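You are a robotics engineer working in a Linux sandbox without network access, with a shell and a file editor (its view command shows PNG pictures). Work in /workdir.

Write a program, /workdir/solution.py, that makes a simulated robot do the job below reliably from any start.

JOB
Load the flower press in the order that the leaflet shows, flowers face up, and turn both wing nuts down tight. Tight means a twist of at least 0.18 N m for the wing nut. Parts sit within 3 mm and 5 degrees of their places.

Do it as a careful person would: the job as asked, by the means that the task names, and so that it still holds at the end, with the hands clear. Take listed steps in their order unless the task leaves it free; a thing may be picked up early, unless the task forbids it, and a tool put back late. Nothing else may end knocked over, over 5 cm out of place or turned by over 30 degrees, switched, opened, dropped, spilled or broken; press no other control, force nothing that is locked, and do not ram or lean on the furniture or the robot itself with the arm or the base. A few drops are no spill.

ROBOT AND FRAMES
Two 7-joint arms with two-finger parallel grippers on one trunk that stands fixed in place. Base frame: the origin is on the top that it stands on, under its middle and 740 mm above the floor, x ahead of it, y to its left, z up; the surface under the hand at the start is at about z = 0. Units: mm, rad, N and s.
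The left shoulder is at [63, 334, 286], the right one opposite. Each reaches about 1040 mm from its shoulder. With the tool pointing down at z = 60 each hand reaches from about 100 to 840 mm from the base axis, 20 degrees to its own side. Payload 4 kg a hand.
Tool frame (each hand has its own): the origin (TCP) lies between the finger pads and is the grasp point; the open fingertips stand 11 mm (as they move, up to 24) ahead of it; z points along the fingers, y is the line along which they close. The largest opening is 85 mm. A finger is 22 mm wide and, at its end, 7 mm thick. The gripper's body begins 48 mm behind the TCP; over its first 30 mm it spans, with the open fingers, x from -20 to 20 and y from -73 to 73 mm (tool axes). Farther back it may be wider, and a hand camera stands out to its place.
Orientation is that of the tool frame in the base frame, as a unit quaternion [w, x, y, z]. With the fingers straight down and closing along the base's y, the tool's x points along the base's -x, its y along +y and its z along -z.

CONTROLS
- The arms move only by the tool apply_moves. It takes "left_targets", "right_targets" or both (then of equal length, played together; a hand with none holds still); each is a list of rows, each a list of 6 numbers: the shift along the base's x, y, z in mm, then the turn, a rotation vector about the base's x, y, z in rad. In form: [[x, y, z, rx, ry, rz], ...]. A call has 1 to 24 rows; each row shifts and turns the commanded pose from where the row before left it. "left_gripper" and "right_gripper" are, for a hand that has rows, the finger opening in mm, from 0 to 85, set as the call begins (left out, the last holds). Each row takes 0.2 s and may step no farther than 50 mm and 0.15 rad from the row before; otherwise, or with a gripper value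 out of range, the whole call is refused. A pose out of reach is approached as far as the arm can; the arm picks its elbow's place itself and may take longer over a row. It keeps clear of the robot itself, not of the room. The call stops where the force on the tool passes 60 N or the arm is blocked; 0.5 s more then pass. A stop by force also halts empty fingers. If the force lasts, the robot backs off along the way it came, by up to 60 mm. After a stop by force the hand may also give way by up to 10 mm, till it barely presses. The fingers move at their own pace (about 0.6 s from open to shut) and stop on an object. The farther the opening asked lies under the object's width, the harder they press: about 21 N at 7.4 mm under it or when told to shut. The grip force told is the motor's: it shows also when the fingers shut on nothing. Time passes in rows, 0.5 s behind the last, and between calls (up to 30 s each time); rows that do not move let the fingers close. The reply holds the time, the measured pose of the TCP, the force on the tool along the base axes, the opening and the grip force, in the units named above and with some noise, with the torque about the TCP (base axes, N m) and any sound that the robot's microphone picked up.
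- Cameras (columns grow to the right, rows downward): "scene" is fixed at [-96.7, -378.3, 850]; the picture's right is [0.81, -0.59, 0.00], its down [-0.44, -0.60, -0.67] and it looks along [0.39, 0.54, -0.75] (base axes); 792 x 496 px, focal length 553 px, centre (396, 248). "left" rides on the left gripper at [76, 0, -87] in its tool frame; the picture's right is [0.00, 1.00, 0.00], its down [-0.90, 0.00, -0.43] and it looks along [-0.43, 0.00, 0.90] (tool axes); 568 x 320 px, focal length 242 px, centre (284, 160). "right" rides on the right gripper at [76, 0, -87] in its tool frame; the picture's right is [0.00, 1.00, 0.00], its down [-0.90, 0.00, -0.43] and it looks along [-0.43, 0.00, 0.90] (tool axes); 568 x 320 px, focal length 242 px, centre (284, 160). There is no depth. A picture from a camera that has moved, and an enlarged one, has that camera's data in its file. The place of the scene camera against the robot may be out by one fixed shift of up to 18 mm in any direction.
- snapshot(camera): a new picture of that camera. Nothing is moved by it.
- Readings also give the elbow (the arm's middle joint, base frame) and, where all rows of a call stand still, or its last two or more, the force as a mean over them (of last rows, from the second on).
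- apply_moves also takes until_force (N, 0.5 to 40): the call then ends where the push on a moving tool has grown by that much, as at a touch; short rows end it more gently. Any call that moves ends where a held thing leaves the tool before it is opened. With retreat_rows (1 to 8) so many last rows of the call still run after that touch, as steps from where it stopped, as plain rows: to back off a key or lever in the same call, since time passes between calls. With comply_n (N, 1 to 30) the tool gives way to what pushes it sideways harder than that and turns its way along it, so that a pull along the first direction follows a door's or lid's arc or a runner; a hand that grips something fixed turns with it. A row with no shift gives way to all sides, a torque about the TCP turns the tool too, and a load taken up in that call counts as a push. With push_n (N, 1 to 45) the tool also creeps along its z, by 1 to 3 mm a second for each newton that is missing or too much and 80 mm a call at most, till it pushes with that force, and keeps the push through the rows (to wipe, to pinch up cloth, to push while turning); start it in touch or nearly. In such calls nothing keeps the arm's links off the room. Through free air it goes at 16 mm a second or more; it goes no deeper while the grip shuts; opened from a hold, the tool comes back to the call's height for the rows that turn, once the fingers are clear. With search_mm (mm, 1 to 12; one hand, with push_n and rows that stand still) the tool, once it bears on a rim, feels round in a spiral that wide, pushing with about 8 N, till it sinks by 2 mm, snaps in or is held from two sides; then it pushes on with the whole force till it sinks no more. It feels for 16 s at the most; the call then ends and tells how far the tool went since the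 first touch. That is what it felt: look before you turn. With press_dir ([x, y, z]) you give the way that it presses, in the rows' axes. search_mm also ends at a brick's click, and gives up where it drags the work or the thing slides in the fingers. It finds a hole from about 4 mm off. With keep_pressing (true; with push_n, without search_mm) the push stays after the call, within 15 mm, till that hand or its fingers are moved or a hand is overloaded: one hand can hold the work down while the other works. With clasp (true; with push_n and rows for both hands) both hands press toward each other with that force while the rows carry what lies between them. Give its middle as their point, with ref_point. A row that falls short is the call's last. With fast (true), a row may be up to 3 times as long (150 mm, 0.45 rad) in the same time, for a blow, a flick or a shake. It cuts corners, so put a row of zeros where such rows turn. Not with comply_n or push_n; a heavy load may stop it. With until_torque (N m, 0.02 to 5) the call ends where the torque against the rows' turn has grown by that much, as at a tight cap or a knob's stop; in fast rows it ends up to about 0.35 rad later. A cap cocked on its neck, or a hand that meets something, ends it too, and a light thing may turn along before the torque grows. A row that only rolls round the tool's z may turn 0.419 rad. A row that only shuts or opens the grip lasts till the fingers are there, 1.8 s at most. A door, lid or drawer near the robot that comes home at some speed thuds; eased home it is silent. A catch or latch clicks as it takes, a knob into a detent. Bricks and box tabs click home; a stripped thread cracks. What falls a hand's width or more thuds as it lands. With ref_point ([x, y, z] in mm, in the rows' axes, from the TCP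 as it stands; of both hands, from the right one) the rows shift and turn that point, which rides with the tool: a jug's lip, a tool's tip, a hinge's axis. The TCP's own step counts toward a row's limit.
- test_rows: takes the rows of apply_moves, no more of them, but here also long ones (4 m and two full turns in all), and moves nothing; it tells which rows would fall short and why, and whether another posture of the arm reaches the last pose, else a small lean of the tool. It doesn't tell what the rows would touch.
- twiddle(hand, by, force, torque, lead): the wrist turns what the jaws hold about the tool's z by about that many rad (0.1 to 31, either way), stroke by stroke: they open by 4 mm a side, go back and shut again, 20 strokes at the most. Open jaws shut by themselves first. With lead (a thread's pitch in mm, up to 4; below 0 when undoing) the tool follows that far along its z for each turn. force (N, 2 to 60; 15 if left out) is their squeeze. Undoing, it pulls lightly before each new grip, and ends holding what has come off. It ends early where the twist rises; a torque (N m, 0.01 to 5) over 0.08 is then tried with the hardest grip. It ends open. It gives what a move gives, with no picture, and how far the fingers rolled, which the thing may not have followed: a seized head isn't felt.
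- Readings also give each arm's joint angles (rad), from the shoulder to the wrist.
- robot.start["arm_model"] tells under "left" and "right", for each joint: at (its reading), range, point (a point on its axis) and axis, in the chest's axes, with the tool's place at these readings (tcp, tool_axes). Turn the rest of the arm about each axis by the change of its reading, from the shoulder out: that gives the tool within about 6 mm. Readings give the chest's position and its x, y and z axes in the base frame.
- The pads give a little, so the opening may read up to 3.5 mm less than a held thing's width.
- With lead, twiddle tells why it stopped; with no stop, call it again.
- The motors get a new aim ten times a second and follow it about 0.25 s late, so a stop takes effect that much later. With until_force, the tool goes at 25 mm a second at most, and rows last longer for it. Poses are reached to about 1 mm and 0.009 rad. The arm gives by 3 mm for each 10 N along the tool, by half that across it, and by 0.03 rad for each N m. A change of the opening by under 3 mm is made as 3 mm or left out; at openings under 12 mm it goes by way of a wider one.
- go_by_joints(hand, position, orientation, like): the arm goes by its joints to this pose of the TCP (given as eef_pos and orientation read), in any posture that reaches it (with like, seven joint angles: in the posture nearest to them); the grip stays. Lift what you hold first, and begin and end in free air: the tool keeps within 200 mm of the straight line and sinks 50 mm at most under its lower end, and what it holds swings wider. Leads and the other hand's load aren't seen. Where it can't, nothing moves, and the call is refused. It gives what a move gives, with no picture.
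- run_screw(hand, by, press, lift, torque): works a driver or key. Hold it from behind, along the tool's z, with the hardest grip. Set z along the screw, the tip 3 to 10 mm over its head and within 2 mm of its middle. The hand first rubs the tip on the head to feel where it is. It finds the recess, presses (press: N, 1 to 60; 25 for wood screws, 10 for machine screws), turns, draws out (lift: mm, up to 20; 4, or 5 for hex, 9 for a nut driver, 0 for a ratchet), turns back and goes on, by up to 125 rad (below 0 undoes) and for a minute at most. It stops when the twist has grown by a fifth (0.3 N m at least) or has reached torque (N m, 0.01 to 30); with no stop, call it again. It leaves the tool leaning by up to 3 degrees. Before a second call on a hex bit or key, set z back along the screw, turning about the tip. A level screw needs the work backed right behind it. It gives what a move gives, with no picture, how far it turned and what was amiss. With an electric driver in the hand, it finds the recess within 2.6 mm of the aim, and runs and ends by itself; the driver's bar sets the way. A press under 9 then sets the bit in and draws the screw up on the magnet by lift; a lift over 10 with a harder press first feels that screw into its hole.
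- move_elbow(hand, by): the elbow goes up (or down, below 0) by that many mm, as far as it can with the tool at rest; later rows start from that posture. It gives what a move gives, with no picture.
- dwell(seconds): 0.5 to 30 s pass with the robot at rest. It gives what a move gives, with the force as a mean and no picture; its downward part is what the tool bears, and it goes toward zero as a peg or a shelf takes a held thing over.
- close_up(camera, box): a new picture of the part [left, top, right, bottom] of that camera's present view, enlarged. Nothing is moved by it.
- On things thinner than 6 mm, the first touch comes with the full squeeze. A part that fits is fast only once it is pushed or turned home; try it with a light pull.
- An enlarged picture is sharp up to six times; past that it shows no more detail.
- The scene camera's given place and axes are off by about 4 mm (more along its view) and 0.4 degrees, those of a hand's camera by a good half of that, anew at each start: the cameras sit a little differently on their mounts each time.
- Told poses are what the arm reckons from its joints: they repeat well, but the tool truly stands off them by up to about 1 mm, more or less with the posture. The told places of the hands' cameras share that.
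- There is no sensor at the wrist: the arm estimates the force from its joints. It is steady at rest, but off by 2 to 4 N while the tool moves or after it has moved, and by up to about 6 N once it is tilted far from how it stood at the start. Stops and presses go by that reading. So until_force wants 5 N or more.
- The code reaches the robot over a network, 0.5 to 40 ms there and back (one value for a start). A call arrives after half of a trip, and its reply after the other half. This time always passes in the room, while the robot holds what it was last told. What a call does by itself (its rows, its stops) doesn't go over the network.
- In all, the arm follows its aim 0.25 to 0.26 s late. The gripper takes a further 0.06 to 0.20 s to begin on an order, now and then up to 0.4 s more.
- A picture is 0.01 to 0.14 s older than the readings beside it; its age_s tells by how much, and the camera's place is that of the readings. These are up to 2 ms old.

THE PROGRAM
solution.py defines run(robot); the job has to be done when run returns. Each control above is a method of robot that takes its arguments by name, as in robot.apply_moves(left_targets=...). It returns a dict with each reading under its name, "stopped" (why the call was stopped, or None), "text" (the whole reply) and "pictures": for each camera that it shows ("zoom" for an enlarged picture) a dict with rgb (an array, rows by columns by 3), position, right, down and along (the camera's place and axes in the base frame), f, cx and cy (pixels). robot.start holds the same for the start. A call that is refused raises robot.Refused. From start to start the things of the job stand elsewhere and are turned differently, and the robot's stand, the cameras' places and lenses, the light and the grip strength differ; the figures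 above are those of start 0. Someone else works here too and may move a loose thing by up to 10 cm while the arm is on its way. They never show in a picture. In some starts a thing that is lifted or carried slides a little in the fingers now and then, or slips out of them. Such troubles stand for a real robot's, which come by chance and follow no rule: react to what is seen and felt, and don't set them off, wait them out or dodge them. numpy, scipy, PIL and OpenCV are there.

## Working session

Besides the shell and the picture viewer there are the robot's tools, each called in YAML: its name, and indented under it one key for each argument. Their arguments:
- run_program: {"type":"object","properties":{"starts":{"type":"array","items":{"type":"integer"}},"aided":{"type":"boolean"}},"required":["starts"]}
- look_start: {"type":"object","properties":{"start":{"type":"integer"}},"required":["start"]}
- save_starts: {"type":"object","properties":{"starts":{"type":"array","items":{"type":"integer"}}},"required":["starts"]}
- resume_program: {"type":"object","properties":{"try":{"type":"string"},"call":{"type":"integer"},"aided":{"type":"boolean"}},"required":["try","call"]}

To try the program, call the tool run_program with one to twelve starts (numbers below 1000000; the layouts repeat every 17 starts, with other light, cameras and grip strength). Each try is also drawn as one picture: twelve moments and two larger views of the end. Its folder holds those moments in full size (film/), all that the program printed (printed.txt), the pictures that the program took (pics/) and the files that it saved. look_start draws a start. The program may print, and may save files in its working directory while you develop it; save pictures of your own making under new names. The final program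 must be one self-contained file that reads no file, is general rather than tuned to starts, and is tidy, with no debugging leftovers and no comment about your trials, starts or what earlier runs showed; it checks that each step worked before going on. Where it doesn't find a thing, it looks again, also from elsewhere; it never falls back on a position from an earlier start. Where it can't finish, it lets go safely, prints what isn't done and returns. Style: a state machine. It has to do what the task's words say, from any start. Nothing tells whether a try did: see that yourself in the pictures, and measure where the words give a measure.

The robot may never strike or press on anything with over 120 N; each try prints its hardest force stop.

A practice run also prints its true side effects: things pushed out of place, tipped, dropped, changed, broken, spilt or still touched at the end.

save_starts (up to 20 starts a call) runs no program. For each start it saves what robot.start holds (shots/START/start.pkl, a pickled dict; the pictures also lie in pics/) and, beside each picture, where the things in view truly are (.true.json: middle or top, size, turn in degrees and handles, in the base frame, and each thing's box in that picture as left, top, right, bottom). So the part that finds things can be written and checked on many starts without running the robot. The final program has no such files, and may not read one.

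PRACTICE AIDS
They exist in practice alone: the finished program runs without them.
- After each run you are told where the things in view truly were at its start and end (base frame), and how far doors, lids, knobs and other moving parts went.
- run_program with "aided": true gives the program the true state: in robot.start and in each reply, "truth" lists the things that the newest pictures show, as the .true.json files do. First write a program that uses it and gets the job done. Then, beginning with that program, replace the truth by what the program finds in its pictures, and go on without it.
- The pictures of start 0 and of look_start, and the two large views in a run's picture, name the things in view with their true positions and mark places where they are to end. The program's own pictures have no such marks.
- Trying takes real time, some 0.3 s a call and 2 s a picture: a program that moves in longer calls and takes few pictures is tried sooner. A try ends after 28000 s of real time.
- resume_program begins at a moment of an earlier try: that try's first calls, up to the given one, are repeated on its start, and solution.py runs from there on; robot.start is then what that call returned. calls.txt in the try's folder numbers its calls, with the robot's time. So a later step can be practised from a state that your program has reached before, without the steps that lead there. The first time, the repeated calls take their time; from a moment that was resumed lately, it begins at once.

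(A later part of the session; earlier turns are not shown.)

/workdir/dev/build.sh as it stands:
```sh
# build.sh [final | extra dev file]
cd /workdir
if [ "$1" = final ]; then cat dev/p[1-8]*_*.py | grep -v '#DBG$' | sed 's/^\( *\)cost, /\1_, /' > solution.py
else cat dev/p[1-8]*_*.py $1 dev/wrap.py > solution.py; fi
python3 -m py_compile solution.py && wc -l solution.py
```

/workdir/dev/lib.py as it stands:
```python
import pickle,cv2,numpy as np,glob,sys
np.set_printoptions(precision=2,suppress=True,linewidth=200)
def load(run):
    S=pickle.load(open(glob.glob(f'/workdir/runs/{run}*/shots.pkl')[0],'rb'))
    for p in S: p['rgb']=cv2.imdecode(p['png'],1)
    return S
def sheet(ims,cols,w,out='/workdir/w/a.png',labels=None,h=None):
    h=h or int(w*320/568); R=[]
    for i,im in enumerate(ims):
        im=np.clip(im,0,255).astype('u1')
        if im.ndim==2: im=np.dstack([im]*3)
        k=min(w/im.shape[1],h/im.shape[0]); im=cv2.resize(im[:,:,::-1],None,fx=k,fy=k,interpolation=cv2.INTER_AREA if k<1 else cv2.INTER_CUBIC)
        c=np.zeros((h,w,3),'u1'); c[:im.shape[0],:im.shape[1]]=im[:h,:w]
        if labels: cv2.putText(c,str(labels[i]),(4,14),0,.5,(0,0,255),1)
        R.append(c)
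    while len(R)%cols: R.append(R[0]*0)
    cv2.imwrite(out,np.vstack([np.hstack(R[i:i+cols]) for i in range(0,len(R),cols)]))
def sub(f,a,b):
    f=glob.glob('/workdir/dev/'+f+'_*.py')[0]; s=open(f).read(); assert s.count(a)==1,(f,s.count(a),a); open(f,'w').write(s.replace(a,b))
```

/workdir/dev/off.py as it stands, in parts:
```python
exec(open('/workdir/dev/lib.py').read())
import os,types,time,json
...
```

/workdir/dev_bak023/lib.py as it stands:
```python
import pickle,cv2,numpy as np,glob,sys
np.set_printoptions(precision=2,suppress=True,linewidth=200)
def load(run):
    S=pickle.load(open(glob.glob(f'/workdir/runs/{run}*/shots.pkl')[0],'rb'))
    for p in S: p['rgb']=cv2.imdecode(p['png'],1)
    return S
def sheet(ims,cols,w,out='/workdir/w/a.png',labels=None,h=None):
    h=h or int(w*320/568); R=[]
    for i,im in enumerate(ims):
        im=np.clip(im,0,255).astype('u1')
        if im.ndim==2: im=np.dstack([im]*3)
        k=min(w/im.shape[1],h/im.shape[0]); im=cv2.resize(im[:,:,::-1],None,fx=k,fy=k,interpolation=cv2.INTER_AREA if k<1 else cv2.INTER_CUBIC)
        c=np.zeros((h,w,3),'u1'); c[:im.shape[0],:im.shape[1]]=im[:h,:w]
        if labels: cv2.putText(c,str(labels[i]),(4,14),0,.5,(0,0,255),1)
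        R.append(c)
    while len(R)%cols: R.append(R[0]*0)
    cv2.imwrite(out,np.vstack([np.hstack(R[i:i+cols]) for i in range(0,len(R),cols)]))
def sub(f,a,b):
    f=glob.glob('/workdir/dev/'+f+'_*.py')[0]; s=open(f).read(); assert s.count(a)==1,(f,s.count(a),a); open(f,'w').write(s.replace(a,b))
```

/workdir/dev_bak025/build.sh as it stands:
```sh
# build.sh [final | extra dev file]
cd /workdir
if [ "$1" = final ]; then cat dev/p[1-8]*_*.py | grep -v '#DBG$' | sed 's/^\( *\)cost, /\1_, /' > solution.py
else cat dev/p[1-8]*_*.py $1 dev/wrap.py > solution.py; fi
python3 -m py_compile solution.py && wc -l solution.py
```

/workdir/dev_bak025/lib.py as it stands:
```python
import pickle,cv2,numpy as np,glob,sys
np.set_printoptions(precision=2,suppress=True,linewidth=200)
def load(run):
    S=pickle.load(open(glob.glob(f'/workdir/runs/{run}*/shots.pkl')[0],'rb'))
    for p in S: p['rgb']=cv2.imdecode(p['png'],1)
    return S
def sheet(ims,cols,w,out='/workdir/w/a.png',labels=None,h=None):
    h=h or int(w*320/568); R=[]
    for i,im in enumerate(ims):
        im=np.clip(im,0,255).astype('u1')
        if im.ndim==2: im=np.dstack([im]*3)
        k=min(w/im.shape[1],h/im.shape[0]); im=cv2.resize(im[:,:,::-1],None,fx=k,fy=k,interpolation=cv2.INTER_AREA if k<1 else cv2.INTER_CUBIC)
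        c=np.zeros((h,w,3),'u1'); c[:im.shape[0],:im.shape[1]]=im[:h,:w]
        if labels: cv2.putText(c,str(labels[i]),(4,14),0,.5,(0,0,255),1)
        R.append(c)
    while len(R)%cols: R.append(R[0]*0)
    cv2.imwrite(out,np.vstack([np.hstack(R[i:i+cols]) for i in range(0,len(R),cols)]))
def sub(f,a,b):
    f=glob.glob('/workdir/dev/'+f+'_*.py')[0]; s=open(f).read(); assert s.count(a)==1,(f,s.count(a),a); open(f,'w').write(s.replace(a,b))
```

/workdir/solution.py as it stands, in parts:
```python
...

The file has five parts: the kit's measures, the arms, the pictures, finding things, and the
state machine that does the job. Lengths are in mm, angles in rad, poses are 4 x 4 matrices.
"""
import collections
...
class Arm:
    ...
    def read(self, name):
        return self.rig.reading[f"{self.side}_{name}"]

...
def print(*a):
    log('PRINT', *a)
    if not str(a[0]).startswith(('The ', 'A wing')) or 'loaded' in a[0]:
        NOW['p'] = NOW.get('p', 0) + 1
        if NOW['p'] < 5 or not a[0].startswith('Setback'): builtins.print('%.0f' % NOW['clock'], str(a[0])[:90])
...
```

```bash
cd /workdir; python3 - <<'E'
exec(open('dev/lib.py').read())
sub('p1','''The file has five parts: the kit's measures, the arms, the pictures, finding things, and the
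state machine that does the job. Lengths are in mm, angles in rad, poses are 4 x 4 matrices.
''','''The leaflet's order is: vent card, violet blotter, felt pad, daisy blotter, vent card, top board.
Each part is found by its colours, measured by its edges from near by, threaded onto the two posts
and checked. Each nut is then set on a post and turned by half turns until its twist is ample.

The file goes from the arms, the kit's measures and the pictures to the choice of grips, what is
known about the table, and last the state machine (Job) that does the work.
Lengths are in mm, angles in rad, and poses are 4 x 4 matrices in the base frame.
''')
E
sh dev/build.sh final; awk 'length>120{print FILENAME": "FNR": "length}' solution.py; cat > w/unused.py <<'E'
import ast,re,collections
src=open('/workdir/solution.py').read(); T=ast.parse(src)
words=collections.Counter(re.findall(r'[A-Za-z_]\w*',src))
names=set()
for n in ast.walk(T):
    if isinstance(n,(ast.FunctionDef,ast.ClassDef)): names.add(n.name)
    if isinstance(n,ast.Name) and isinstance(n.ctx,ast.Store): names.add(n.id)
    if isinstance(n,ast.Attribute) and isinstance(n.ctx,ast.Store): names.add(n.attr)
    if isinstance(n,ast.arg): names.add(n.arg)
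    if isinstance(n,ast.alias): names.add(n.asname or n.name)
print('once',[n for n in names if words[n]<2])
for f in ast.walk(T):
    if isinstance(f,ast.FunctionDef):
        st={n.id for n in ast.walk(f) if isinstance(n,ast.Name) and isinstance(n.ctx,ast.Store)}|{a.arg for a in f.args.args}
        ld={n.id for n in ast.walk(f) if isinstance(n,ast.Name) and isinstance(n.ctx,ast.Load)}
        u=[x for x in st-ld if x not in('self',) and not x.startswith('_')]
        if u: print(f.name,u)
import builtins
glob={n.id for s in T.body for n in ast.walk(s) if isinstance(n,ast.Name) and isinstance(n.ctx,ast.Store)}|names|set(dir(builtins))
print('undefined',{n.id for n in ast.walk(T) if isinstance(n,ast.Name) and isinstance(n.ctx,ast.Load)}-glob)
E
python3 w/unused.py; grep -n "log(\|DBG\|_, " solution.py | head -40
```

```text
2135 solution.py
once ['_ground']
undefined {'trouble', 'refusal'}
652:        logs = np.log(cv2.GaussianBlur(self.rgb, (0, 0), 0.6) + 8)
862:        _, _, stats, centres = cv2.connectedComponentsWithStats(mask)
1643:        _, grip = choose_grip(arms, thing, bench.obstacles(thing), goal_strain, views, failed)
1788:        _, self.grip, self.thing = min((self.plan_grip(thing, arms) for thing in bench.candidates()), key=first)
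1819:        _, self.grip, _ = self.plan_grip(thing, [arm] + [arm.other] * toppled, self.views)
1920:        _, above = easiest(arm, either_way(raised(bench.press, CARRY_HEIGHT + 8)), self.hold, kind)
1992:        _, grip = choose_grip(self.rig.arms.values(), board, bench.obstacles(board),
2013:        _, self.stroke_yaw, self.end = self.plan_stroke(arm)
2099:        (_, self.stroke_yaw, _), arm = min(plans, key=lambda plan: plan[0][0] - 0.5 * bool(self.twists[plan[1]]))
```

```bash
cd /workdir && cat dev/build.sh && grep -n "cost" dev/p*.py | head -60
```

```text
# build.sh [final | extra dev file]
cd /workdir
if [ "$1" = final ]; then cat dev/p[1-8]*_*.py | grep -v '#DBG$' | sed 's/^\( *\)cost, /\1_, /' > solution.py
else cat dev/p[1-8]*_*.py $1 dev/wrap.py > solution.py; fi
python3 -m py_compile solution.py && wc -l solution.py
dev/p2_arms.py:293:        """The easiest of a few arcs to a pose above the things on the table, as (cost, poses)."""
dev/p6_grips.py:104:    """The grip that is easiest at the thing and at its goal and leaves the fingers room, as (cost, grip)."""
dev/p6_grips.py:108:        cost = (4.0 if thin_and_backed else 0.8) * grip.lean + abs(grip.along) / 50 + 1.5 * grip.makeshift
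dev/p6_grips.py:109:        cost += 0.4 * (grip.along * np.cos(grip.yaw) < -5 - 100 * grip.lean ** 2)
dev/p6_grips.py:110:        cost += max(0, grip.part.width + 14 - grip.opening) / 25
dev/p6_grips.py:111:        cost += np.linalg.norm(thing.place - grip.arm.shoulder) / 1500
dev/p6_grips.py:112:        cost += sum(0.6 * (other.makeshift == grip.makeshift) for other in failed)
dev/p6_grips.py:113:        cost += sum(0.4 * (other.along == grip.along) + 0.2 * (other.opening == grip.opening)
dev/p6_grips.py:115:        if cost >= best[0]:
dev/p6_grips.py:118:        cost += 0.1 * abs(wrap(heading(pose) - heading(grip.arm.pose)))
dev/p6_grips.py:121:        cost += max(0.0, 4 - room) ** 2 / (4 if thing.kind is NUT else 8) + 2 * clutter(views, fingers[:12])
dev/p6_grips.py:122:        cost += grip.arm.strain(pose, grip.opening)
dev/p6_grips.py:123:        if cost < best[0]:
dev/p6_grips.py:124:            cost += 0.3 * grip.arm.strain(raised(pose, 120), grip.opening) + goal_strain(grip)
dev/p6_grips.py:125:        if cost < best[0]:
dev/p6_grips.py:126:            best = cost, grip
dev/p6_grips.py:150:        cost = 0.8 * bool(sum(sides)) + up / 100 + back / 120
dev/p6_grips.py:151:        pairs.append((cost + sum(arm.strain(each, arm.opening) for each in poses), poses))
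dev/p7_bench.py:199:        spots = sorted(((cost + arm.strain(spot), spot) for cost, spot in sorted(spots, key=first)[:2000]), key=first)
dev/p7_bench.py:204:        def cost(step):
dev/p7_bench.py:215:        if (present := cost(np.zeros(3))) < 1.2:
dev/p7_bench.py:217:        step = min(grid(*[range(-60, 61, 20)] * 2, (0,)), key=cost)
dev/p7_bench.py:218:        return shift(*step) @ self.press if cost(step) < present - 0.5 else None
dev/p8_job.py:93:        """The best grip on a thing, as (cost, grip, thing)."""
dev/p8_job.py:102:        cost, grip = choose_grip(arms, thing, bench.obstacles(thing), goal_strain, views, failed)
dev/p8_job.py:103:        return cost + 3 * (1 - thing.likeness) + 0.4 * len(failed), grip, thing
dev/p8_job.py:256:        cost, self.grip, self.thing = min((self.plan_grip(thing, arms) for thing in bench.candidates()), key=first)
dev/p8_job.py:257:        log('choose', self.thing.kind.name, self.thing.place, self.thing.face_up, cost, self.grip.arm.side, self.grip.part.name, self.grip.along, self.grip.yaw, self.grip.lean, self.grip.opening)  #DBG
dev/p8_job.py:288:        cost, self.grip, _ = self.plan_grip(thing, [arm] + [arm.other] * toppled, self.views)
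dev/p8_job.py:289:        log('grip', cost, self.grip.arm.side, self.grip.part.name, self.grip.along, self.grip.yaw, self.grip.lean, self.grip.opening)  #DBG
dev/p8_job.py:468:        cost, grip = choose_grip(self.rig.arms.values(), board, bench.obstacles(board),
dev/p8_job.py:470:        log('slide', cost, grip.arm.side, grip.along, grip.lean, goal[:3, 3] - bench.press[:3, 3])  #DBG
```

```bash
cd /workdir && sed -i "s/ | sed 's\/^\\\\( \*\\\\)cost, \/\\\\1_, \/'//" dev/build.sh; cat dev/build.sh; cat dev/p8_job.py
```

```text
# build.sh [final | extra dev file]
cd /workdir
if [ "$1" = final ]; then cat dev/p[1-8]*_*.py | grep -v '#DBG$' > solution.py
else cat dev/p[1-8]*_*.py $1 dev/wrap.py > solution.py; fi
python3 -m py_compile solution.py && wc -l solution.py


# ---------------------------------------------------------------------------------------------
# The job
# ---------------------------------------------------------------------------------------------

LOOKOUTS = [(x, y, 230.0) for y in (-300, -40, 220, 460) for x in (200, 420)]
PROBES = ((0, 0), (2, 0), (-2, 0), (0, 1.6), (0, -1.6))
DRAG_OPENING, DRAG_PUSH, SLIDING_FORCE = 14.0, 14.0, 15.0
HANDOVER, HANDOVER_GAP = shift(380, 90, 380) @ turn(0, 0.6, 0), 30.0
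RIGHTING_LEAN = 1.25
MOST_VISITS, MOST_STROKES = 12, 24

# A nut is turned under a push that holds the press on the mat up to well over the twist asked for.
START_PUSH, HOLDING_PUSH = 12.0, 30.0
COARSE_STEP, FINE_STEP = 0.4, 0.12
SOME_TWIST, AMPLE_TWIST = 0.12, 0.32
PRESS_FOLLOWS = 0.06


class Job:
    """The state machine: each state is a method that does one step, checks it and returns the next state."""

    def __init__(self, robot):
        self.rig = Rig(robot)
        self.bench = Bench(self.rig)
        self.arm = self.rig.arms["left"]
        self.thing = None
        self.grip = None
        self.hold = None
        self.views = []
        self.failed = []
        self.end = None
        self.nut_height = None
        self.stroke_yaw = None
        self.strokes = 0
        self.twists = collections.defaultdict(list)
        self.lookouts = itertools.cycle(LOOKOUTS)

    def run(self):
        state, visits = self.begin, collections.Counter()
        while state:
            step = self.bench.layers, tuple(self.bench.nuts.items()), self.strokes, state.__name__
            visits[step] += 1
            if visits[step] > MOST_VISITS * (2 if state in (self.choose, self.look_around, self.examine) else 1):
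                print(f"Giving up: '{state.__name__}' keeps failing.")
                break
            log('STATE', state.__name__)  #DBG
            try:
                state = state()
            except (Trouble, self.rig.robot.Refused) as trouble:
                print(f"Setback: {trouble}")
                state = self.recover
        self.leave()

    # Helpers

    def use(self, arm):
        """Make an arm the working one, with the other out of its way."""
        self.arm = arm
        arm.other.withdraw()
        return arm

    def look(self, thing=None):
        """A picture by the working hand; an enlarged one, if it is of a nut."""
        if thing is not None and thing.kind is NUT:
            return look_closely(self.arm, apply(thing.pose, (0, 0, NUT_MIDDLE)), 64)
        return look(self.rig, self.arm)

    def measure(self, views):
        """Measure the chosen thing where it lies."""
        thing, kind = self.thing, self.thing.kind
        if kind is NUT:
            fit = settle_nut(views, measure_nut(views, apply(thing.pose, (0, 0, NUT_MIDDLE))))
            thing.face_up = tilt(fit.pose) < 0.7
            # Before the press's wood the brass shows only faintly.
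            fit.support += 0.15 * (fit.pose[2, 3] > BASE.height)
        else:
            fit = settle_layer(views, kind, measure_layer(views, thing))
            share = face_shown(views, kind, fit.pose)
            thing.face_up = share > 0.5
            fit.support *= not 0.2 < share < 0.65
        log('measure', kind.name, fit.support, fit.doubt, fit.pose[:3, 3], np.degrees([heading(fit.pose), tilt(fit.pose)]), thing.face_up)  #DBG
        if not fit.sound:
            raise Trouble(f"the {kind.name} is not where it seemed to be")
        thing.pose = aligned(fit.pose, thing.pose)

    def failed_at(self, thing):
        """The grips that have not worked on a thing where it lies now."""
        return [grip for place, grip in self.failed if np.linalg.norm((place - thing.place)[:2]) < 25]

    def plan_grip(self, thing, arms, views=()):
        """The best grip on a thing, as (cost, grip, thing)."""
        bench, failed = self.bench, self.failed_at(thing)
        strokes = {arm: self.plan_stroke(arm)[0] if thing.kind is NUT else 0.0 for arm in arms}

        def goal_strain(grip):
            if thing.kind in LAYERS and thing.face_up:
                return easiest(grip.arm, either_way(bench.seat), grip.hold(thing), thing.kind)[0]
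            return strokes[grip.arm] if grip.part is NUT else min(strokes.values())

        cost, grip = choose_grip(arms, thing, bench.obstacles(thing), goal_strain, views, failed)
        return cost + 3 * (1 - thing.likeness) + 0.4 * len(failed), grip, thing

    def plan_stroke(self, arm, ends=None):
        """The post on which this arm turns a nut best, as (strain, yaw, end)."""
        return min((*easiest_stroke(arm, self.bench.post(end)), end) for end in ends or self.bench.free_ends)

    def close_on(self, arm, kind):
        """Grip a thing. At a nut the fingers first feel down to its flange, so that they hold all of its hub."""
        if kind is NUT:
            arm.set_fingers(HUB_CLEAR)
            z0 = arm.pose[2, 3]  #DBG
            arm.feel_down_to(raised(arm.pose, -9), pace=2.0)
            log('flange', z0, arm.pose[2, 3], arm.opening, arm.read('wrist_force'))  #DBG
        if not -3.5 < arm.set_fingers(0) - kind.width < 1.8:
            raise Trouble(f"the fingers did not close on the {kind.name} as they should")

    def take(self):
        """Lower the open fingers round the chosen thing, or a part of it, then grip and lift it."""
        arm, thing, grip = self.arm, self.thing, self.grip
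        arm.reach(grip.pose(thing, 22), within=1.0)
        missing = arm.feel_down_to(grip.pose(thing))
        if missing > 2.5 and thing.kind in LAYERS:
            # Spreading the fingers nudges a close neighbour aside.
            arm.set_fingers(min(grip.opening + 20, FULL_OPENING))
            arm.set_fingers(grip.opening)
            log('spread', missing)  #DBG
            missing = arm.feel_down_to(grip.pose(thing))
        log('down', missing, arm.error(grip.pose(thing)))  #DBG
        if missing > {NUT: 2.0, WING_TIPS: 2.0}.get(grip.part, 6.0):
            raise Trouble(f"a finger meets something beside the {thing.kind.name}")
        self.close_on(arm, grip.part)
        log('closed', arm.opening)  #DBG
        self.set_hold(inverse(thing.pose) @ arm.pose)
        self.bench.forget(thing)
        arm.reach(raised(arm.pose, CARRY_HEIGHT - thing.solid()[:, 2].min()), pace=20.0)

    def carried(self):
        """The held thing, where it is now."""
        return Thing(self.thing.kind, self.arm.pose @ inverse(self.hold))

    def set_hold(self, hold):
        self.hold = hold
        self.arm.load = np.zeros((0, 4)) if hold is None else load_balls(self.thing.kind, hold)

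    def check_hold(self, view):
        """Measure anew how the held thing lies in the fingers. Returns how far it has slid."""
        held = self.carried()
        if self.arm.opening < held.kind.width - 5:
            raise Trouble(f"the {held.kind.name} has left the fingers")
        if held.kind is NUT:
            fit = fit_shape([view], NUT_SHAPE, [held.pose], (1, 0.5, 0, 0, 0, 0.03))
            log('nut hold', fit.support, inverse(self.arm.pose) @ fit.pose[:, 3])  #DBG
            if fit.support < 0.72:
                # Before wood the brass shows too faintly; the opening alone tells that the hub is held.
                return 0.0
        else:
            fit = measure_layer([view], held, IN_HAND)
        slip = nudge(difference(inverse(held.pose) @ fit.pose, np.eye(4)))
        if fit.doubt > 0.33 and abs(slip[0, 3]) < 3.5:
            # With only the far end in sight, the place along the length is better known from the pick.
            slip[0, 3] = 0.0
        slide = np.abs(Thing(held.kind, slip).solid() - Thing(held.kind, np.eye(4)).solid()).max()
        log('hold', fit.support, fit.doubt, slide, difference(inverse(held.pose) @ fit.pose, np.eye(4)))  #DBG
        if fit.support < 0.6:
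            raise Trouble(f"the {held.kind.name} does not lie well in the fingers")
        self.set_hold(inverse(slip) @ self.hold)
        return slide

    def let_go(self):
        self.arm.set_fingers(max(self.arm.opening + 13, WINGS_CLEAR))
        self.set_hold(None)

    def resting_hold(self):
        """The tool's pose that lays the held thing on the origin. A toppled nut is tipped onto its flange."""
        if self.grip.part is self.thing.kind:
            return self.hold
        pose = tool_pose(0, 0, 0, 0, self.grip.lean if self.grip.makeshift else RIGHTING_LEAN)
        rim = apply(pose @ inverse(self.hold), drum(10.5, 0))
        return shift(*-rim[rim[:, 2].argmin()]) @ pose

    def note_nut(self, end):
        """A nut is, or is about to be, on a post. It may have caught the thread, so it must not be lifted."""
        self.set_hold(None)
        self.bench.nuts[end] = False
        self.end, self.nut_height, self.strokes = end, THREAD_START, 0
        self.twists.clear()

    def tool_at_nut(self, place, yaw):
        return tool_pose(*place[:2], self.nut_height + NUT_TIPS + fingertip(NUT.width), yaw)

    # States: getting to know the table

    def begin(self):
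        pictures = self.rig.robot.start["pictures"]
        self.bench.note_room([View(pictures[name], self.rig, self.rig.arms.get(name)) for name in pictures])
        for arm in self.rig.arms.values():
            arm.rise_to(FREE_HEIGHT + 30)
        return self.survey

    def survey(self):
        for arm in (self.arm, self.arm.other):
            arm.withdraw()
        views = [look(self.rig, arm) for arm in (None, *self.rig.arms.values())]
        self.bench.note_room(views)
        self.bench.note(views)
        log('survey', self.bench.press is not None and self.bench.press[:3, 3], *[(t.kind.name[:4], t.place[:2].round().tolist(), round(float(t.likeness), 2), bool(t.face_up)) for t in self.bench.loose])  #DBG
        return self.choose

    def look_around(self):
        """Something is missing: look from the next of several places over the table."""
        point = next(self.lookouts)
        arm = self.use(min(self.rig.arms.values(), key=lambda arm: arm.strain(hover_pose(arm, point))))
        arm.travel(hover_pose(arm, point), FULL_OPENING, ROUGHLY)
        self.bench.note([look(self.rig), self.look()])
        return self.choose

    def calibrate(self):
        """Find how a hand's camera sits on its mount, from views all round the empty base."""
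        bench = self.bench
        arm = self.use(next(arm for arm in (self.arm, self.arm.other) if not arm.calibrated))
        poses = [tool_pose(*bench.press[:2, 3], 165, heading(bench.press) + eighth * np.pi / 4) for eighth in range(8)]
        poses = sorted(poses, key=arm.strain)[:max(3, sum(arm.strain(pose) < 0.6 for pose in poses))]
        if arm.strain(poses[-1]) < 1.5:
            poses.sort(key=lambda pose: arm.posture(pose)[0][6] * -np.sign(arm.read("joint angles")[6]))
            views = []
            for index in np.unique(np.linspace(0, len(poses) - 1, 4).round().astype(int)):
                arm.travel(poses[index], FULL_OPENING, ROUGHLY)
                views.append(self.look())
            seen = bench.sight_press(views[-1:], 0.6)
            fit = fit_edges(views, outline_of(BASE), bench.press if seen is None else seen, ON_TABLE, calibrate=True)
            log('calibrate', arm.side, len(views), fit.support, fit.doubt, fit.pose[:3, 3], difference(fit.mount, CAMERA_MOUNT) * [1, 1, 1, 1e3, 1e3, 1e3])  #DBG
            if not fit.sound:
                bench.press_known = False
                raise Trouble("the pictures of the base do not agree")
            arm.mount, bench.press = fit.mount, fit.pose
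        arm.calibrated = True
        return self.choose

    def choose(self):
        """Decide what comes next, and with which hand."""
        bench, arms = self.bench, self.rig.arms.values()
        if not bench.press_known:
            return self.look_around
        if not all(arm.calibrated for arm in arms):
            return self.calibrate
        if not all(bench.nuts.values()):
            return self.return_to_nut
        if bench.top is BOARD and bench.better_place() is not None:
            return self.slide_press
        if not bench.left_to_do():
            return None
        if not bench.candidates():
            return self.look_around
        cost, self.grip, self.thing = min((self.plan_grip(thing, arms) for thing in bench.candidates()), key=first)
        log('choose', self.thing.kind.name, self.thing.place, self.thing.face_up, cost, self.grip.arm.side, self.grip.part.name, self.grip.along, self.grip.yaw, self.grip.lean, self.grip.opening)  #DBG
        return self.examine

    # States: taking a part

    def examine(self):
        """Look at the chosen thing from near by, since it may have been moved."""
        arm, bench = self.use(self.grip.arm), self.bench
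        self.failed.append((self.thing.place, self.grip))
        arm.travel(raised(self.grip.pose(self.thing), 150), self.grip.opening, ROUGHLY)
        bench.forget(self.thing)
        bench.note([self.look()])
        there = [thing for thing in bench.candidates() if same(thing, self.thing)]
        if not there:
            return self.choose if bench.candidates() else self.survey
        self.thing, self.views = there[0], []
        for viewpoint in viewpoints(arm, raised(self.grip.pose(self.thing), 100), 0, 45):
            arm.travel(viewpoint, within=ROUGHLY)
            self.views.append(self.look(self.thing))
        self.measure(self.views)
        self.failed.pop()
        thing, tries = self.thing, len(self.failed_at(self.thing))
        if thing.kind is NUT and (end := bench.post_under(thing)):
            if end not in bench.nuts:
                self.note_nut(end)
            return self.survey
        if thing.kind in LAYERS and bench.seated(thing):
            return self.count_layer
        if thing.kind in LAYERS and bench.layers and bench.seated(Thing(thing.kind, thing.pose)):
            raise Trouble("that is only the card on top of the stack")
        toppled = thing.kind is NUT and not thing.face_up
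        cost, self.grip, _ = self.plan_grip(thing, [arm] + [arm.other] * toppled, self.views)
        log('grip', cost, self.grip.arm.side, self.grip.part.name, self.grip.along, self.grip.yaw, self.grip.lean, self.grip.opening)  #DBG
        if thing.kind in (NUT, BOARD):
            return self.pick if self.grip.part is thing.kind else self.move_nut
        askew = abs(thing.pose[2, 1]) > 0.17
        return self.drag if (tries % 6 < 5 if askew else tries % 3 == 2) else self.pick

    def pick(self):
        arm, thing, grip = self.arm, self.thing, self.grip
        self.failed.append((thing.place, grip))
        arm.travel(raised(grip.pose(thing), 100), grip.opening)
        arm.reach(grip.pose(thing, 42))
        self.measure(self.views + [self.look(thing)])
        if arm.error(grip.pose(thing, 42)) > 25:
< truncated lines 307-343 >
...n its face."""
        thing = self.thing
        self.failed.append((thing.place, self.grip))
        middle = apply(thing.pose, (0, np.clip(40 * thing.pose[2, 1], -8, 8), thing.kind.height))
        poses = either_way(tool_pose(*middle + (0, 0, fingertip(DRAG_OPENING)), heading(thing.pose)))
        arm, pose = min(itertools.product(self.rig.arms.values(), poses),
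                        key=lambda plan: plan[0].strain(plan[1], DRAG_OPENING) + plan[0].error(plan[1]) / 1000)
        self.use(arm).travel(raised(pose, 100), DRAG_OPENING)
        arm.reach(raised(pose, 20))
        arm.feel_down_to(raised(pose, -4))
        way = way_out(thing, self.bench.obstacles(thing))
        descent = -0.6 * way @ thing.pose[:3, 2] / thing.pose[2, 2]
        arm.command([STILL] * 3 + split(np.r_[way + (0, 0, descent), 0, 0, 0], 2.0), push_n=DRAG_PUSH)
        log('drag', way, arm.pose[:3, 3] - pose[:3, 3], arm.read('wrist_force'))  #DBG
        arm.rise_to(120)
        thing.pose = flat_pose(*thing.place + way, heading(thing.pose))
        return self.examine

    def turn_over(self):
        """A layer lies face down: hold it upright between the hands, and take it from its other side."""
        giver, taker, kind = self.arm, self.arm.other, self.thing.kind
        toward = np.sign(taker.shoulder[1]) * np.pi / 2
        giver.travel(raised(giver.pose, 100), within=ROUGHLY)
        giver.travel(HANDOVER @ tool_pose(0, 0, 0, toward, (np.pi + self.grip.lean) / 2))
        self.check_hold(self.look())
        layer = turned_over(self.carried())
        layer.pose = max(either_way(layer.pose), key=lambda way: way[2, 0])
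        held_at = apply(inverse(layer.pose), giver.pose[:3, 3])[0]
        grip = Grip(taker, kind, held_at + HANDOVER_GAP * (1 if held_at < 6 else -1), 0, 0, kind.width + 20)
        taker.travel(grip.pose(layer, 70), grip.opening)
        taker.reach(grip.pose(layer, -3), pace=10.0, within=1.5)
        log('handover', held_at, taker.error(grip.pose(layer, -3)))  #DBG
        self.close_on(taker, kind)
        self.let_go()
        self.arm, self.thing, self.grip = taker, layer, grip
        self.set_hold(inverse(layer.pose) @ taker.pose)
        giver.reach(giver.pose @ shift(0, 0, -70), pace=20.0)
        self.use(taker)
        self.check_hold(self.look())
        strain, _ = easiest(taker, either_way(self.bench.seat), self.hold, kind)
        return self.bring_layer if strain < 1.5 else self.put_back

    def move_nut(self):
        """A nut is hemmed in or lies on its side: take it by its wings, to stand it on a free place."""
        arm, grip = self.use(self.grip.arm), self.grip
        self.failed.append((self.thing.place, grip))
        arm.travel(raised(grip.pose(self.thing), 100), grip.opening)
        self.take()
        return self.put_back

    # States: a layer

    def bring_layer(self):
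        """Carry the layer to the press, and measure both in the same pictures."""
        arm, bench, kind, views = self.arm, self.bench, self.thing.kind, []
        _, above = easiest(arm, either_way(raised(bench.press, CARRY_HEIGHT + 8)), self.hold, kind)
        camera_ahead = abs((self.hold @ arm.mount)[0, 3])
        for viewpoint in viewpoints(arm, above @ self.hold, BASE.length / 2 - camera_ahead, 110):
            arm.travel(viewpoint, within=ROUGHLY)
            view = self.look()
            self.check_hold(view)
            if not face_shown([view], kind, self.carried().pose):
                raise Trouble(f"the {kind.name} does not show its face")
            views.append(view.without(self.carried().solid(1.5)))
        return self.thread_layer if bench.measure_press(views) else self.bring_layer

    def thread_layer(self):
        """Lower the layer onto both posts; where it rests on one, try again a little to the side."""
        arm = self.arm
        press = aligned(self.bench.press, self.carried().pose)
        arm.travel(raised(press, CARRY_HEIGHT) @ self.hold)
        arm.reach(raised(press, POST_TOP + 9) @ self.hold, pace=10.0)
        self.check_hold(self.look())
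        for probe in PROBES:
            place = press @ shift(*probe, 0)
            arm.reach(raised(place, POST_TOP + 5) @ self.hold, pace=10.0, within=0.5)
            missing = arm.feel_down_to(raised(place, POST_TOP - 10) @ self.hold)
            log('in', probe, missing, difference(inverse(place) @ self.carried().pose, np.eye(4)) * [1, 1, 1, 80, 80, 80], arm.read('wrist_force'))  #DBG
            if max(missing, self.check_hold(self.look())) < 5:
                return self.lower_layer
            arm.reach(raised(arm.pose, 18 - missing), pace=10.0)
        arm.reach(raised(arm.pose, 30), pace=15.0)
        return self.check_press

    def check_press(self):
        """The layer does not go on, so the free hand takes a clear look at the press."""
        helper = self.arm.other
        self.arm.withdraw()
        helper.travel(hover_pose(helper, apply(self.bench.press, (0, 0, 165))), FULL_OPENING, ROUGHLY)
        self.bench.measure_press([look(self.rig, helper)])
        helper.withdraw()
        return self.bring_layer

    def lower_layer(self):
        arm, layer = self.arm, self.carried()
        tips = apply(self.hold, finger_outline(layer.kind.width))[:, 2].min()
        pose = raised(arm.pose, self.bench.height + max(-tips, 0) + 0.5 - layer.place[2])
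        if arm.feel_down_to(pose) > 3:
            arm.feel_down_to(pose)
        log('seat', arm.pose[2, 3] - pose[2, 3], tips, arm.read('wrist_force'))  #DBG
        self.let_go()
        return self.inspect_layer

    def inspect_layer(self):
        arm, bench, kind = self.arm, self.bench, self.thing.kind
        arm.reach(raised(arm.pose, 110), pace=25.0)
        view = self.look()
        with contextlib.suppress(Trouble):
            bench.measure_press([view.without(Thing(kind, bench.seat).solid(3))])
        fit = fit_edges([view], outline_of(kind), bench.seat, ON_POSTS, 4.0)
        layer = Thing(kind, fit.pose, face_shown([view], kind, fit.pose) > 0.65)
        log('inspect', fit.support, layer.face_up, difference(fit.pose, bench.seat))  #DBG
        if fit.support < 0.5 or not bench.seated(layer):
            raise Trouble(f"the {kind.name} does not lie in its place")
        return self.count_layer

    def count_layer(self):
        print(f"The {self.thing.kind.name} is in the press.")
        self.bench.forget(self.thing)
        self.bench.layers += 1
        self.bench.home = self.bench.press
        self.failed.clear()
        return self.choose

    # States: a wing nut

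    def slide_press(self):
        """Slide the press over the mat by its top board."""
        bench, goal = self.bench, self.bench.better_place()
        board, way = bench.top_layer, goal @ inverse(bench.press)
        cost, grip = choose_grip(self.rig.arms.values(), board, bench.obstacles(board),
                                 lambda each: each.arm.strain(way @ each.pose(board)))
        log('slide', cost, grip.arm.side, grip.along, grip.lean, goal[:3, 3] - bench.press[:3, 3])  #DBG
        arm = self.use(grip.arm)
        arm.travel(grip.pose(board, 100), grip.opening)
        if bench.measure_press([self.look()]):
            arm.reach(grip.pose(bench.top_layer, 30), within=2.0)
            if arm.feel_down_to(grip.pose(bench.top_layer)) > 6:
                raise Trouble("a finger meets something beside the top board")
            self.close_on(arm, BOARD)
            grasp = inverse(bench.press) @ arm.pose
            arm.line(goal @ grasp, pace=5.0, until_force=SLIDING_FORCE)
            press = arm.pose @ inverse(grasp)
            bench.press = flat_pose(*press[:2, 3], 0, heading(press))
            self.let_go()
            arm.reach(raised(arm.pose, 100), pace=25.0)
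            bench.measure_press([self.look()])
        return self.choose

    def bring_nut(self):
        """Carry the nut to a free post, measure the post's top, and set the nut on it."""
        arm, bench = self.arm, self.bench
        _, self.stroke_yaw, self.end = self.plan_stroke(arm)
        log('stroke plan', _, self.stroke_yaw, self.end)  #DBG
        axes = turn(0, 0, self.stroke_yaw - heading(self.hold))
        arm.travel(shift(*bench.post(self.end) + (0, 0, 60)) @ axes @ self.hold)
        if not bench.measure_press([self.look().without(self.carried().solid(5))]):
            return self.bring_nut
        post, views = bench.post(self.end), []
        for viewpoint in viewpoints(arm, shift(*post + (0, 0, 25)) @ axes @ self.hold, -25, 28):
            arm.reach(viewpoint, within=ROUGHLY)
            views.append(look_closely(arm, post, 40).without(self.carried().solid(4)))
        fit = fit_shape(views, POST_SHAPE, [shift(*post + step) for step in grid((-3, 0, 3), (-3, 0, 3), (0,))],
                        (1, 1, 1, 0, 0, 0))
        log('post', fit.support, fit.pose[:3, 3], fit.pose[:3, 3] - post)  #DBG
        if fit.support < 0.75:
            raise Trouble("the post is not where it was")
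        self.check_hold(self.look(self.carried()))
        arm.reach(shift(*fit.pose[:2, 3], POST_TOP + 9) @ axes @ self.hold, within=0.5)
        return self.set_nut

    def set_nut(self):
        """Lower the nut onto the post, and feel round for it if it does not sink."""
        arm, hold = self.arm, self.hold
        if arm.opening < NUT.width - 5:
            raise Trouble("the wing nut has slid in the fingers")
        self.note_nut(self.end)
        arm.feel_down_to(raised(arm.pose, THREAD_START + hold[2, 3] - arm.pose[2, 3]))
        log('nut down', (arm.pose @ inverse(hold))[:3, 3], arm.read('wrist_force'))  #DBG
        for search in ({}, {"search_mm": 3.0}):
            if arm.pose[2, 3] - hold[2, 3] > THREAD_START + 1.6 and arm.opening > NUT.width - 5:
                arm.command([STILL] * 4, push_n=START_PUSH, **search)
                log('searched', search, (arm.pose @ inverse(hold))[:3, 3])  #DBG
        if abs(arm.pose[2, 3] - hold[2, 3] - THREAD_START) > 2.2 or arm.opening < NUT.width - 5:
            raise Trouble("the wing nut may not be on its post")
        return self.turn_nut

    def turn_nut(self):
        """One clockwise stroke. The nut is tight once the twist has grown amply, or takes the press along."""
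        arm, bench, twists = self.arm, self.bench, self.twists[self.arm]
        push = HOLDING_PUSH if self.strokes else START_PUSH
        arm.check(arm.command([STILL] * 4, push_n=push, keep_pressing=True))
        bench.measure_press([self.look()])
        resting_yaw, tight = heading(bench.press), False
        low = self.strokes > 10 or self.nut_height < STACK_TOP + 1.8
        remaining = np.pi + wrap(heading(arm.pose) - self.stroke_yaw)
        n0 = len(twists)  #DBG
        while remaining > 0.03 and not tight:
            step = min(remaining, FINE_STEP if low else COARSE_STEP)
            arm.roll(-step, push)
            remaining -= step
            twists.append(arm.read("moment")[2])
            growth = np.mean(twists[-3:]) - np.median(twists)
            low = low or twists[-1] - np.median(twists) > AMPLE_TWIST
            if low and (growth > SOME_TWIST or len(twists) < 12 or remaining <= 0.03):
                bench.measure_press([self.look()])
                tight = growth > AMPLE_TWIST or wrap(resting_yaw - heading(bench.press)) > PRESS_FOLLOWS
        log('stroke', self.strokes, np.array(twists[n0:]), 'turned', wrap(resting_yaw - heading(bench.press)), 'F', arm.read('wrist_force'), arm.opening, arm.pose[:3, 3], 'base', np.median(twists), 'h', self.nut_height)  #DBG
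        self.nut_height -= 0.4 * THREAD_PITCH
        self.strokes += 1
        place = arm.pose[:2, 3]
        arm.ease_off()
        arm.set_fingers(WINGS_CLEAR)
        arm.reach(self.tool_at_nut(place, heading(arm.pose)), within=2.5)
        if tight or self.strokes == MOST_STROKES:
            return self.count_nut if tight and self.nut_height < STACK_TOP + 2.5 else self.abandon_nut
        return self.regrip_nut

    def regrip_nut(self):
        """Roll back with open fingers; the nut, seen from both sides, is then taken by its hub."""
        arm = self.arm
        nut = Thing(NUT, shift(*arm.pose[:2, 3], self.nut_height))
        views = [self.look(nut)]
        for _ in range(2):
            arm.roll(np.pi / 2)
            arm.raise_elbow()
        views.append(self.look(nut))
        fit = fit_shape(views, NUT_SHAPE, [nut.pose @ turn(0, 0, yaw) for yaw in HALF_TURN], (1, 1, 1, 0, 0, 0.06))
        log('regrip', self.strokes, fit.support, fit.pose[:3, 3], difference(fit.pose, nut.pose)[:3])  #DBG
        if fit.support < 0.65:
            if self.strokes < 2:
                del self.bench.nuts[self.end]
            raise Trouble("no wing nut is seen on the post")
        yaw = self.stroke_yaw + wrap(heading(fit.pose) - NUT_FLAT - self.stroke_yaw + 1.2, np.pi) - 1.2
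        pose = self.tool_at_nut(fit.pose[:2, 3], yaw)
        arm.reach(raised(pose, max(arm.pose[2, 3] - pose[2, 3], 0)), opening=WINGS_CLEAR)
        arm.reach(pose, pace=8.0, within=0.7)
        self.close_on(arm, NUT)
        self.nut_height = min(self.nut_height, arm.pose[2, 3] - ON_FLANGE)
        return self.turn_nut

    def return_to_nut(self):
        """After a setback, go back to the nut that is on its post but not tight."""
        bench = self.bench
        plans = [(self.plan_stroke(arm, [self.end]), arm) for arm in self.rig.arms.values()]
        (_, self.stroke_yaw, _), arm = min(plans, key=lambda plan: plan[0][0] - 0.5 * bool(self.twists[plan[1]]))
        self.use(arm).travel(tool_pose(*bench.post(self.end) + (0, 0, 100), self.stroke_yaw - np.pi), WINGS_CLEAR)
        if not bench.measure_press([self.look()]):
            return self.return_to_nut
        arm.reach(tool_pose(*bench.post(self.end) + (0, 0, 55), self.stroke_yaw - np.pi))
        return self.regrip_nut

    def count_nut(self):
        self.arm.reach(raised(self.arm.pose, 45), pace=15.0)
        print("A wing nut is tight.")
        self.bench.nuts[self.end] = True
        self.failed.clear()
        return self.choose

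    def abandon_nut(self):
        print("Giving up: a wing nut does not come down tight on the top board.")
        return None

    # The end

    def leave(self):
        """Set down what is held, take the hands away, and tell what is not done."""
        for arm in (self.arm, self.arm.other):
            with contextlib.suppress(Trouble, self.rig.robot.Refused):
                if len(arm.load):
                    arm.feel_down_to(raised(arm.pose, -self.carried().solid()[:, 2].min()))
                    self.let_go()
                elif arm.read("grip_force") > 5:
                    arm.ease_off()
                    arm.set_fingers(FULL_OPENING)
                arm.withdraw()
        left = self.bench.left_to_do()
        print("Not done: " + "; ".join(left) + "." if left else "The press is loaded and both wing nuts are tight.")


def run(robot):
    Job(robot).run()
```

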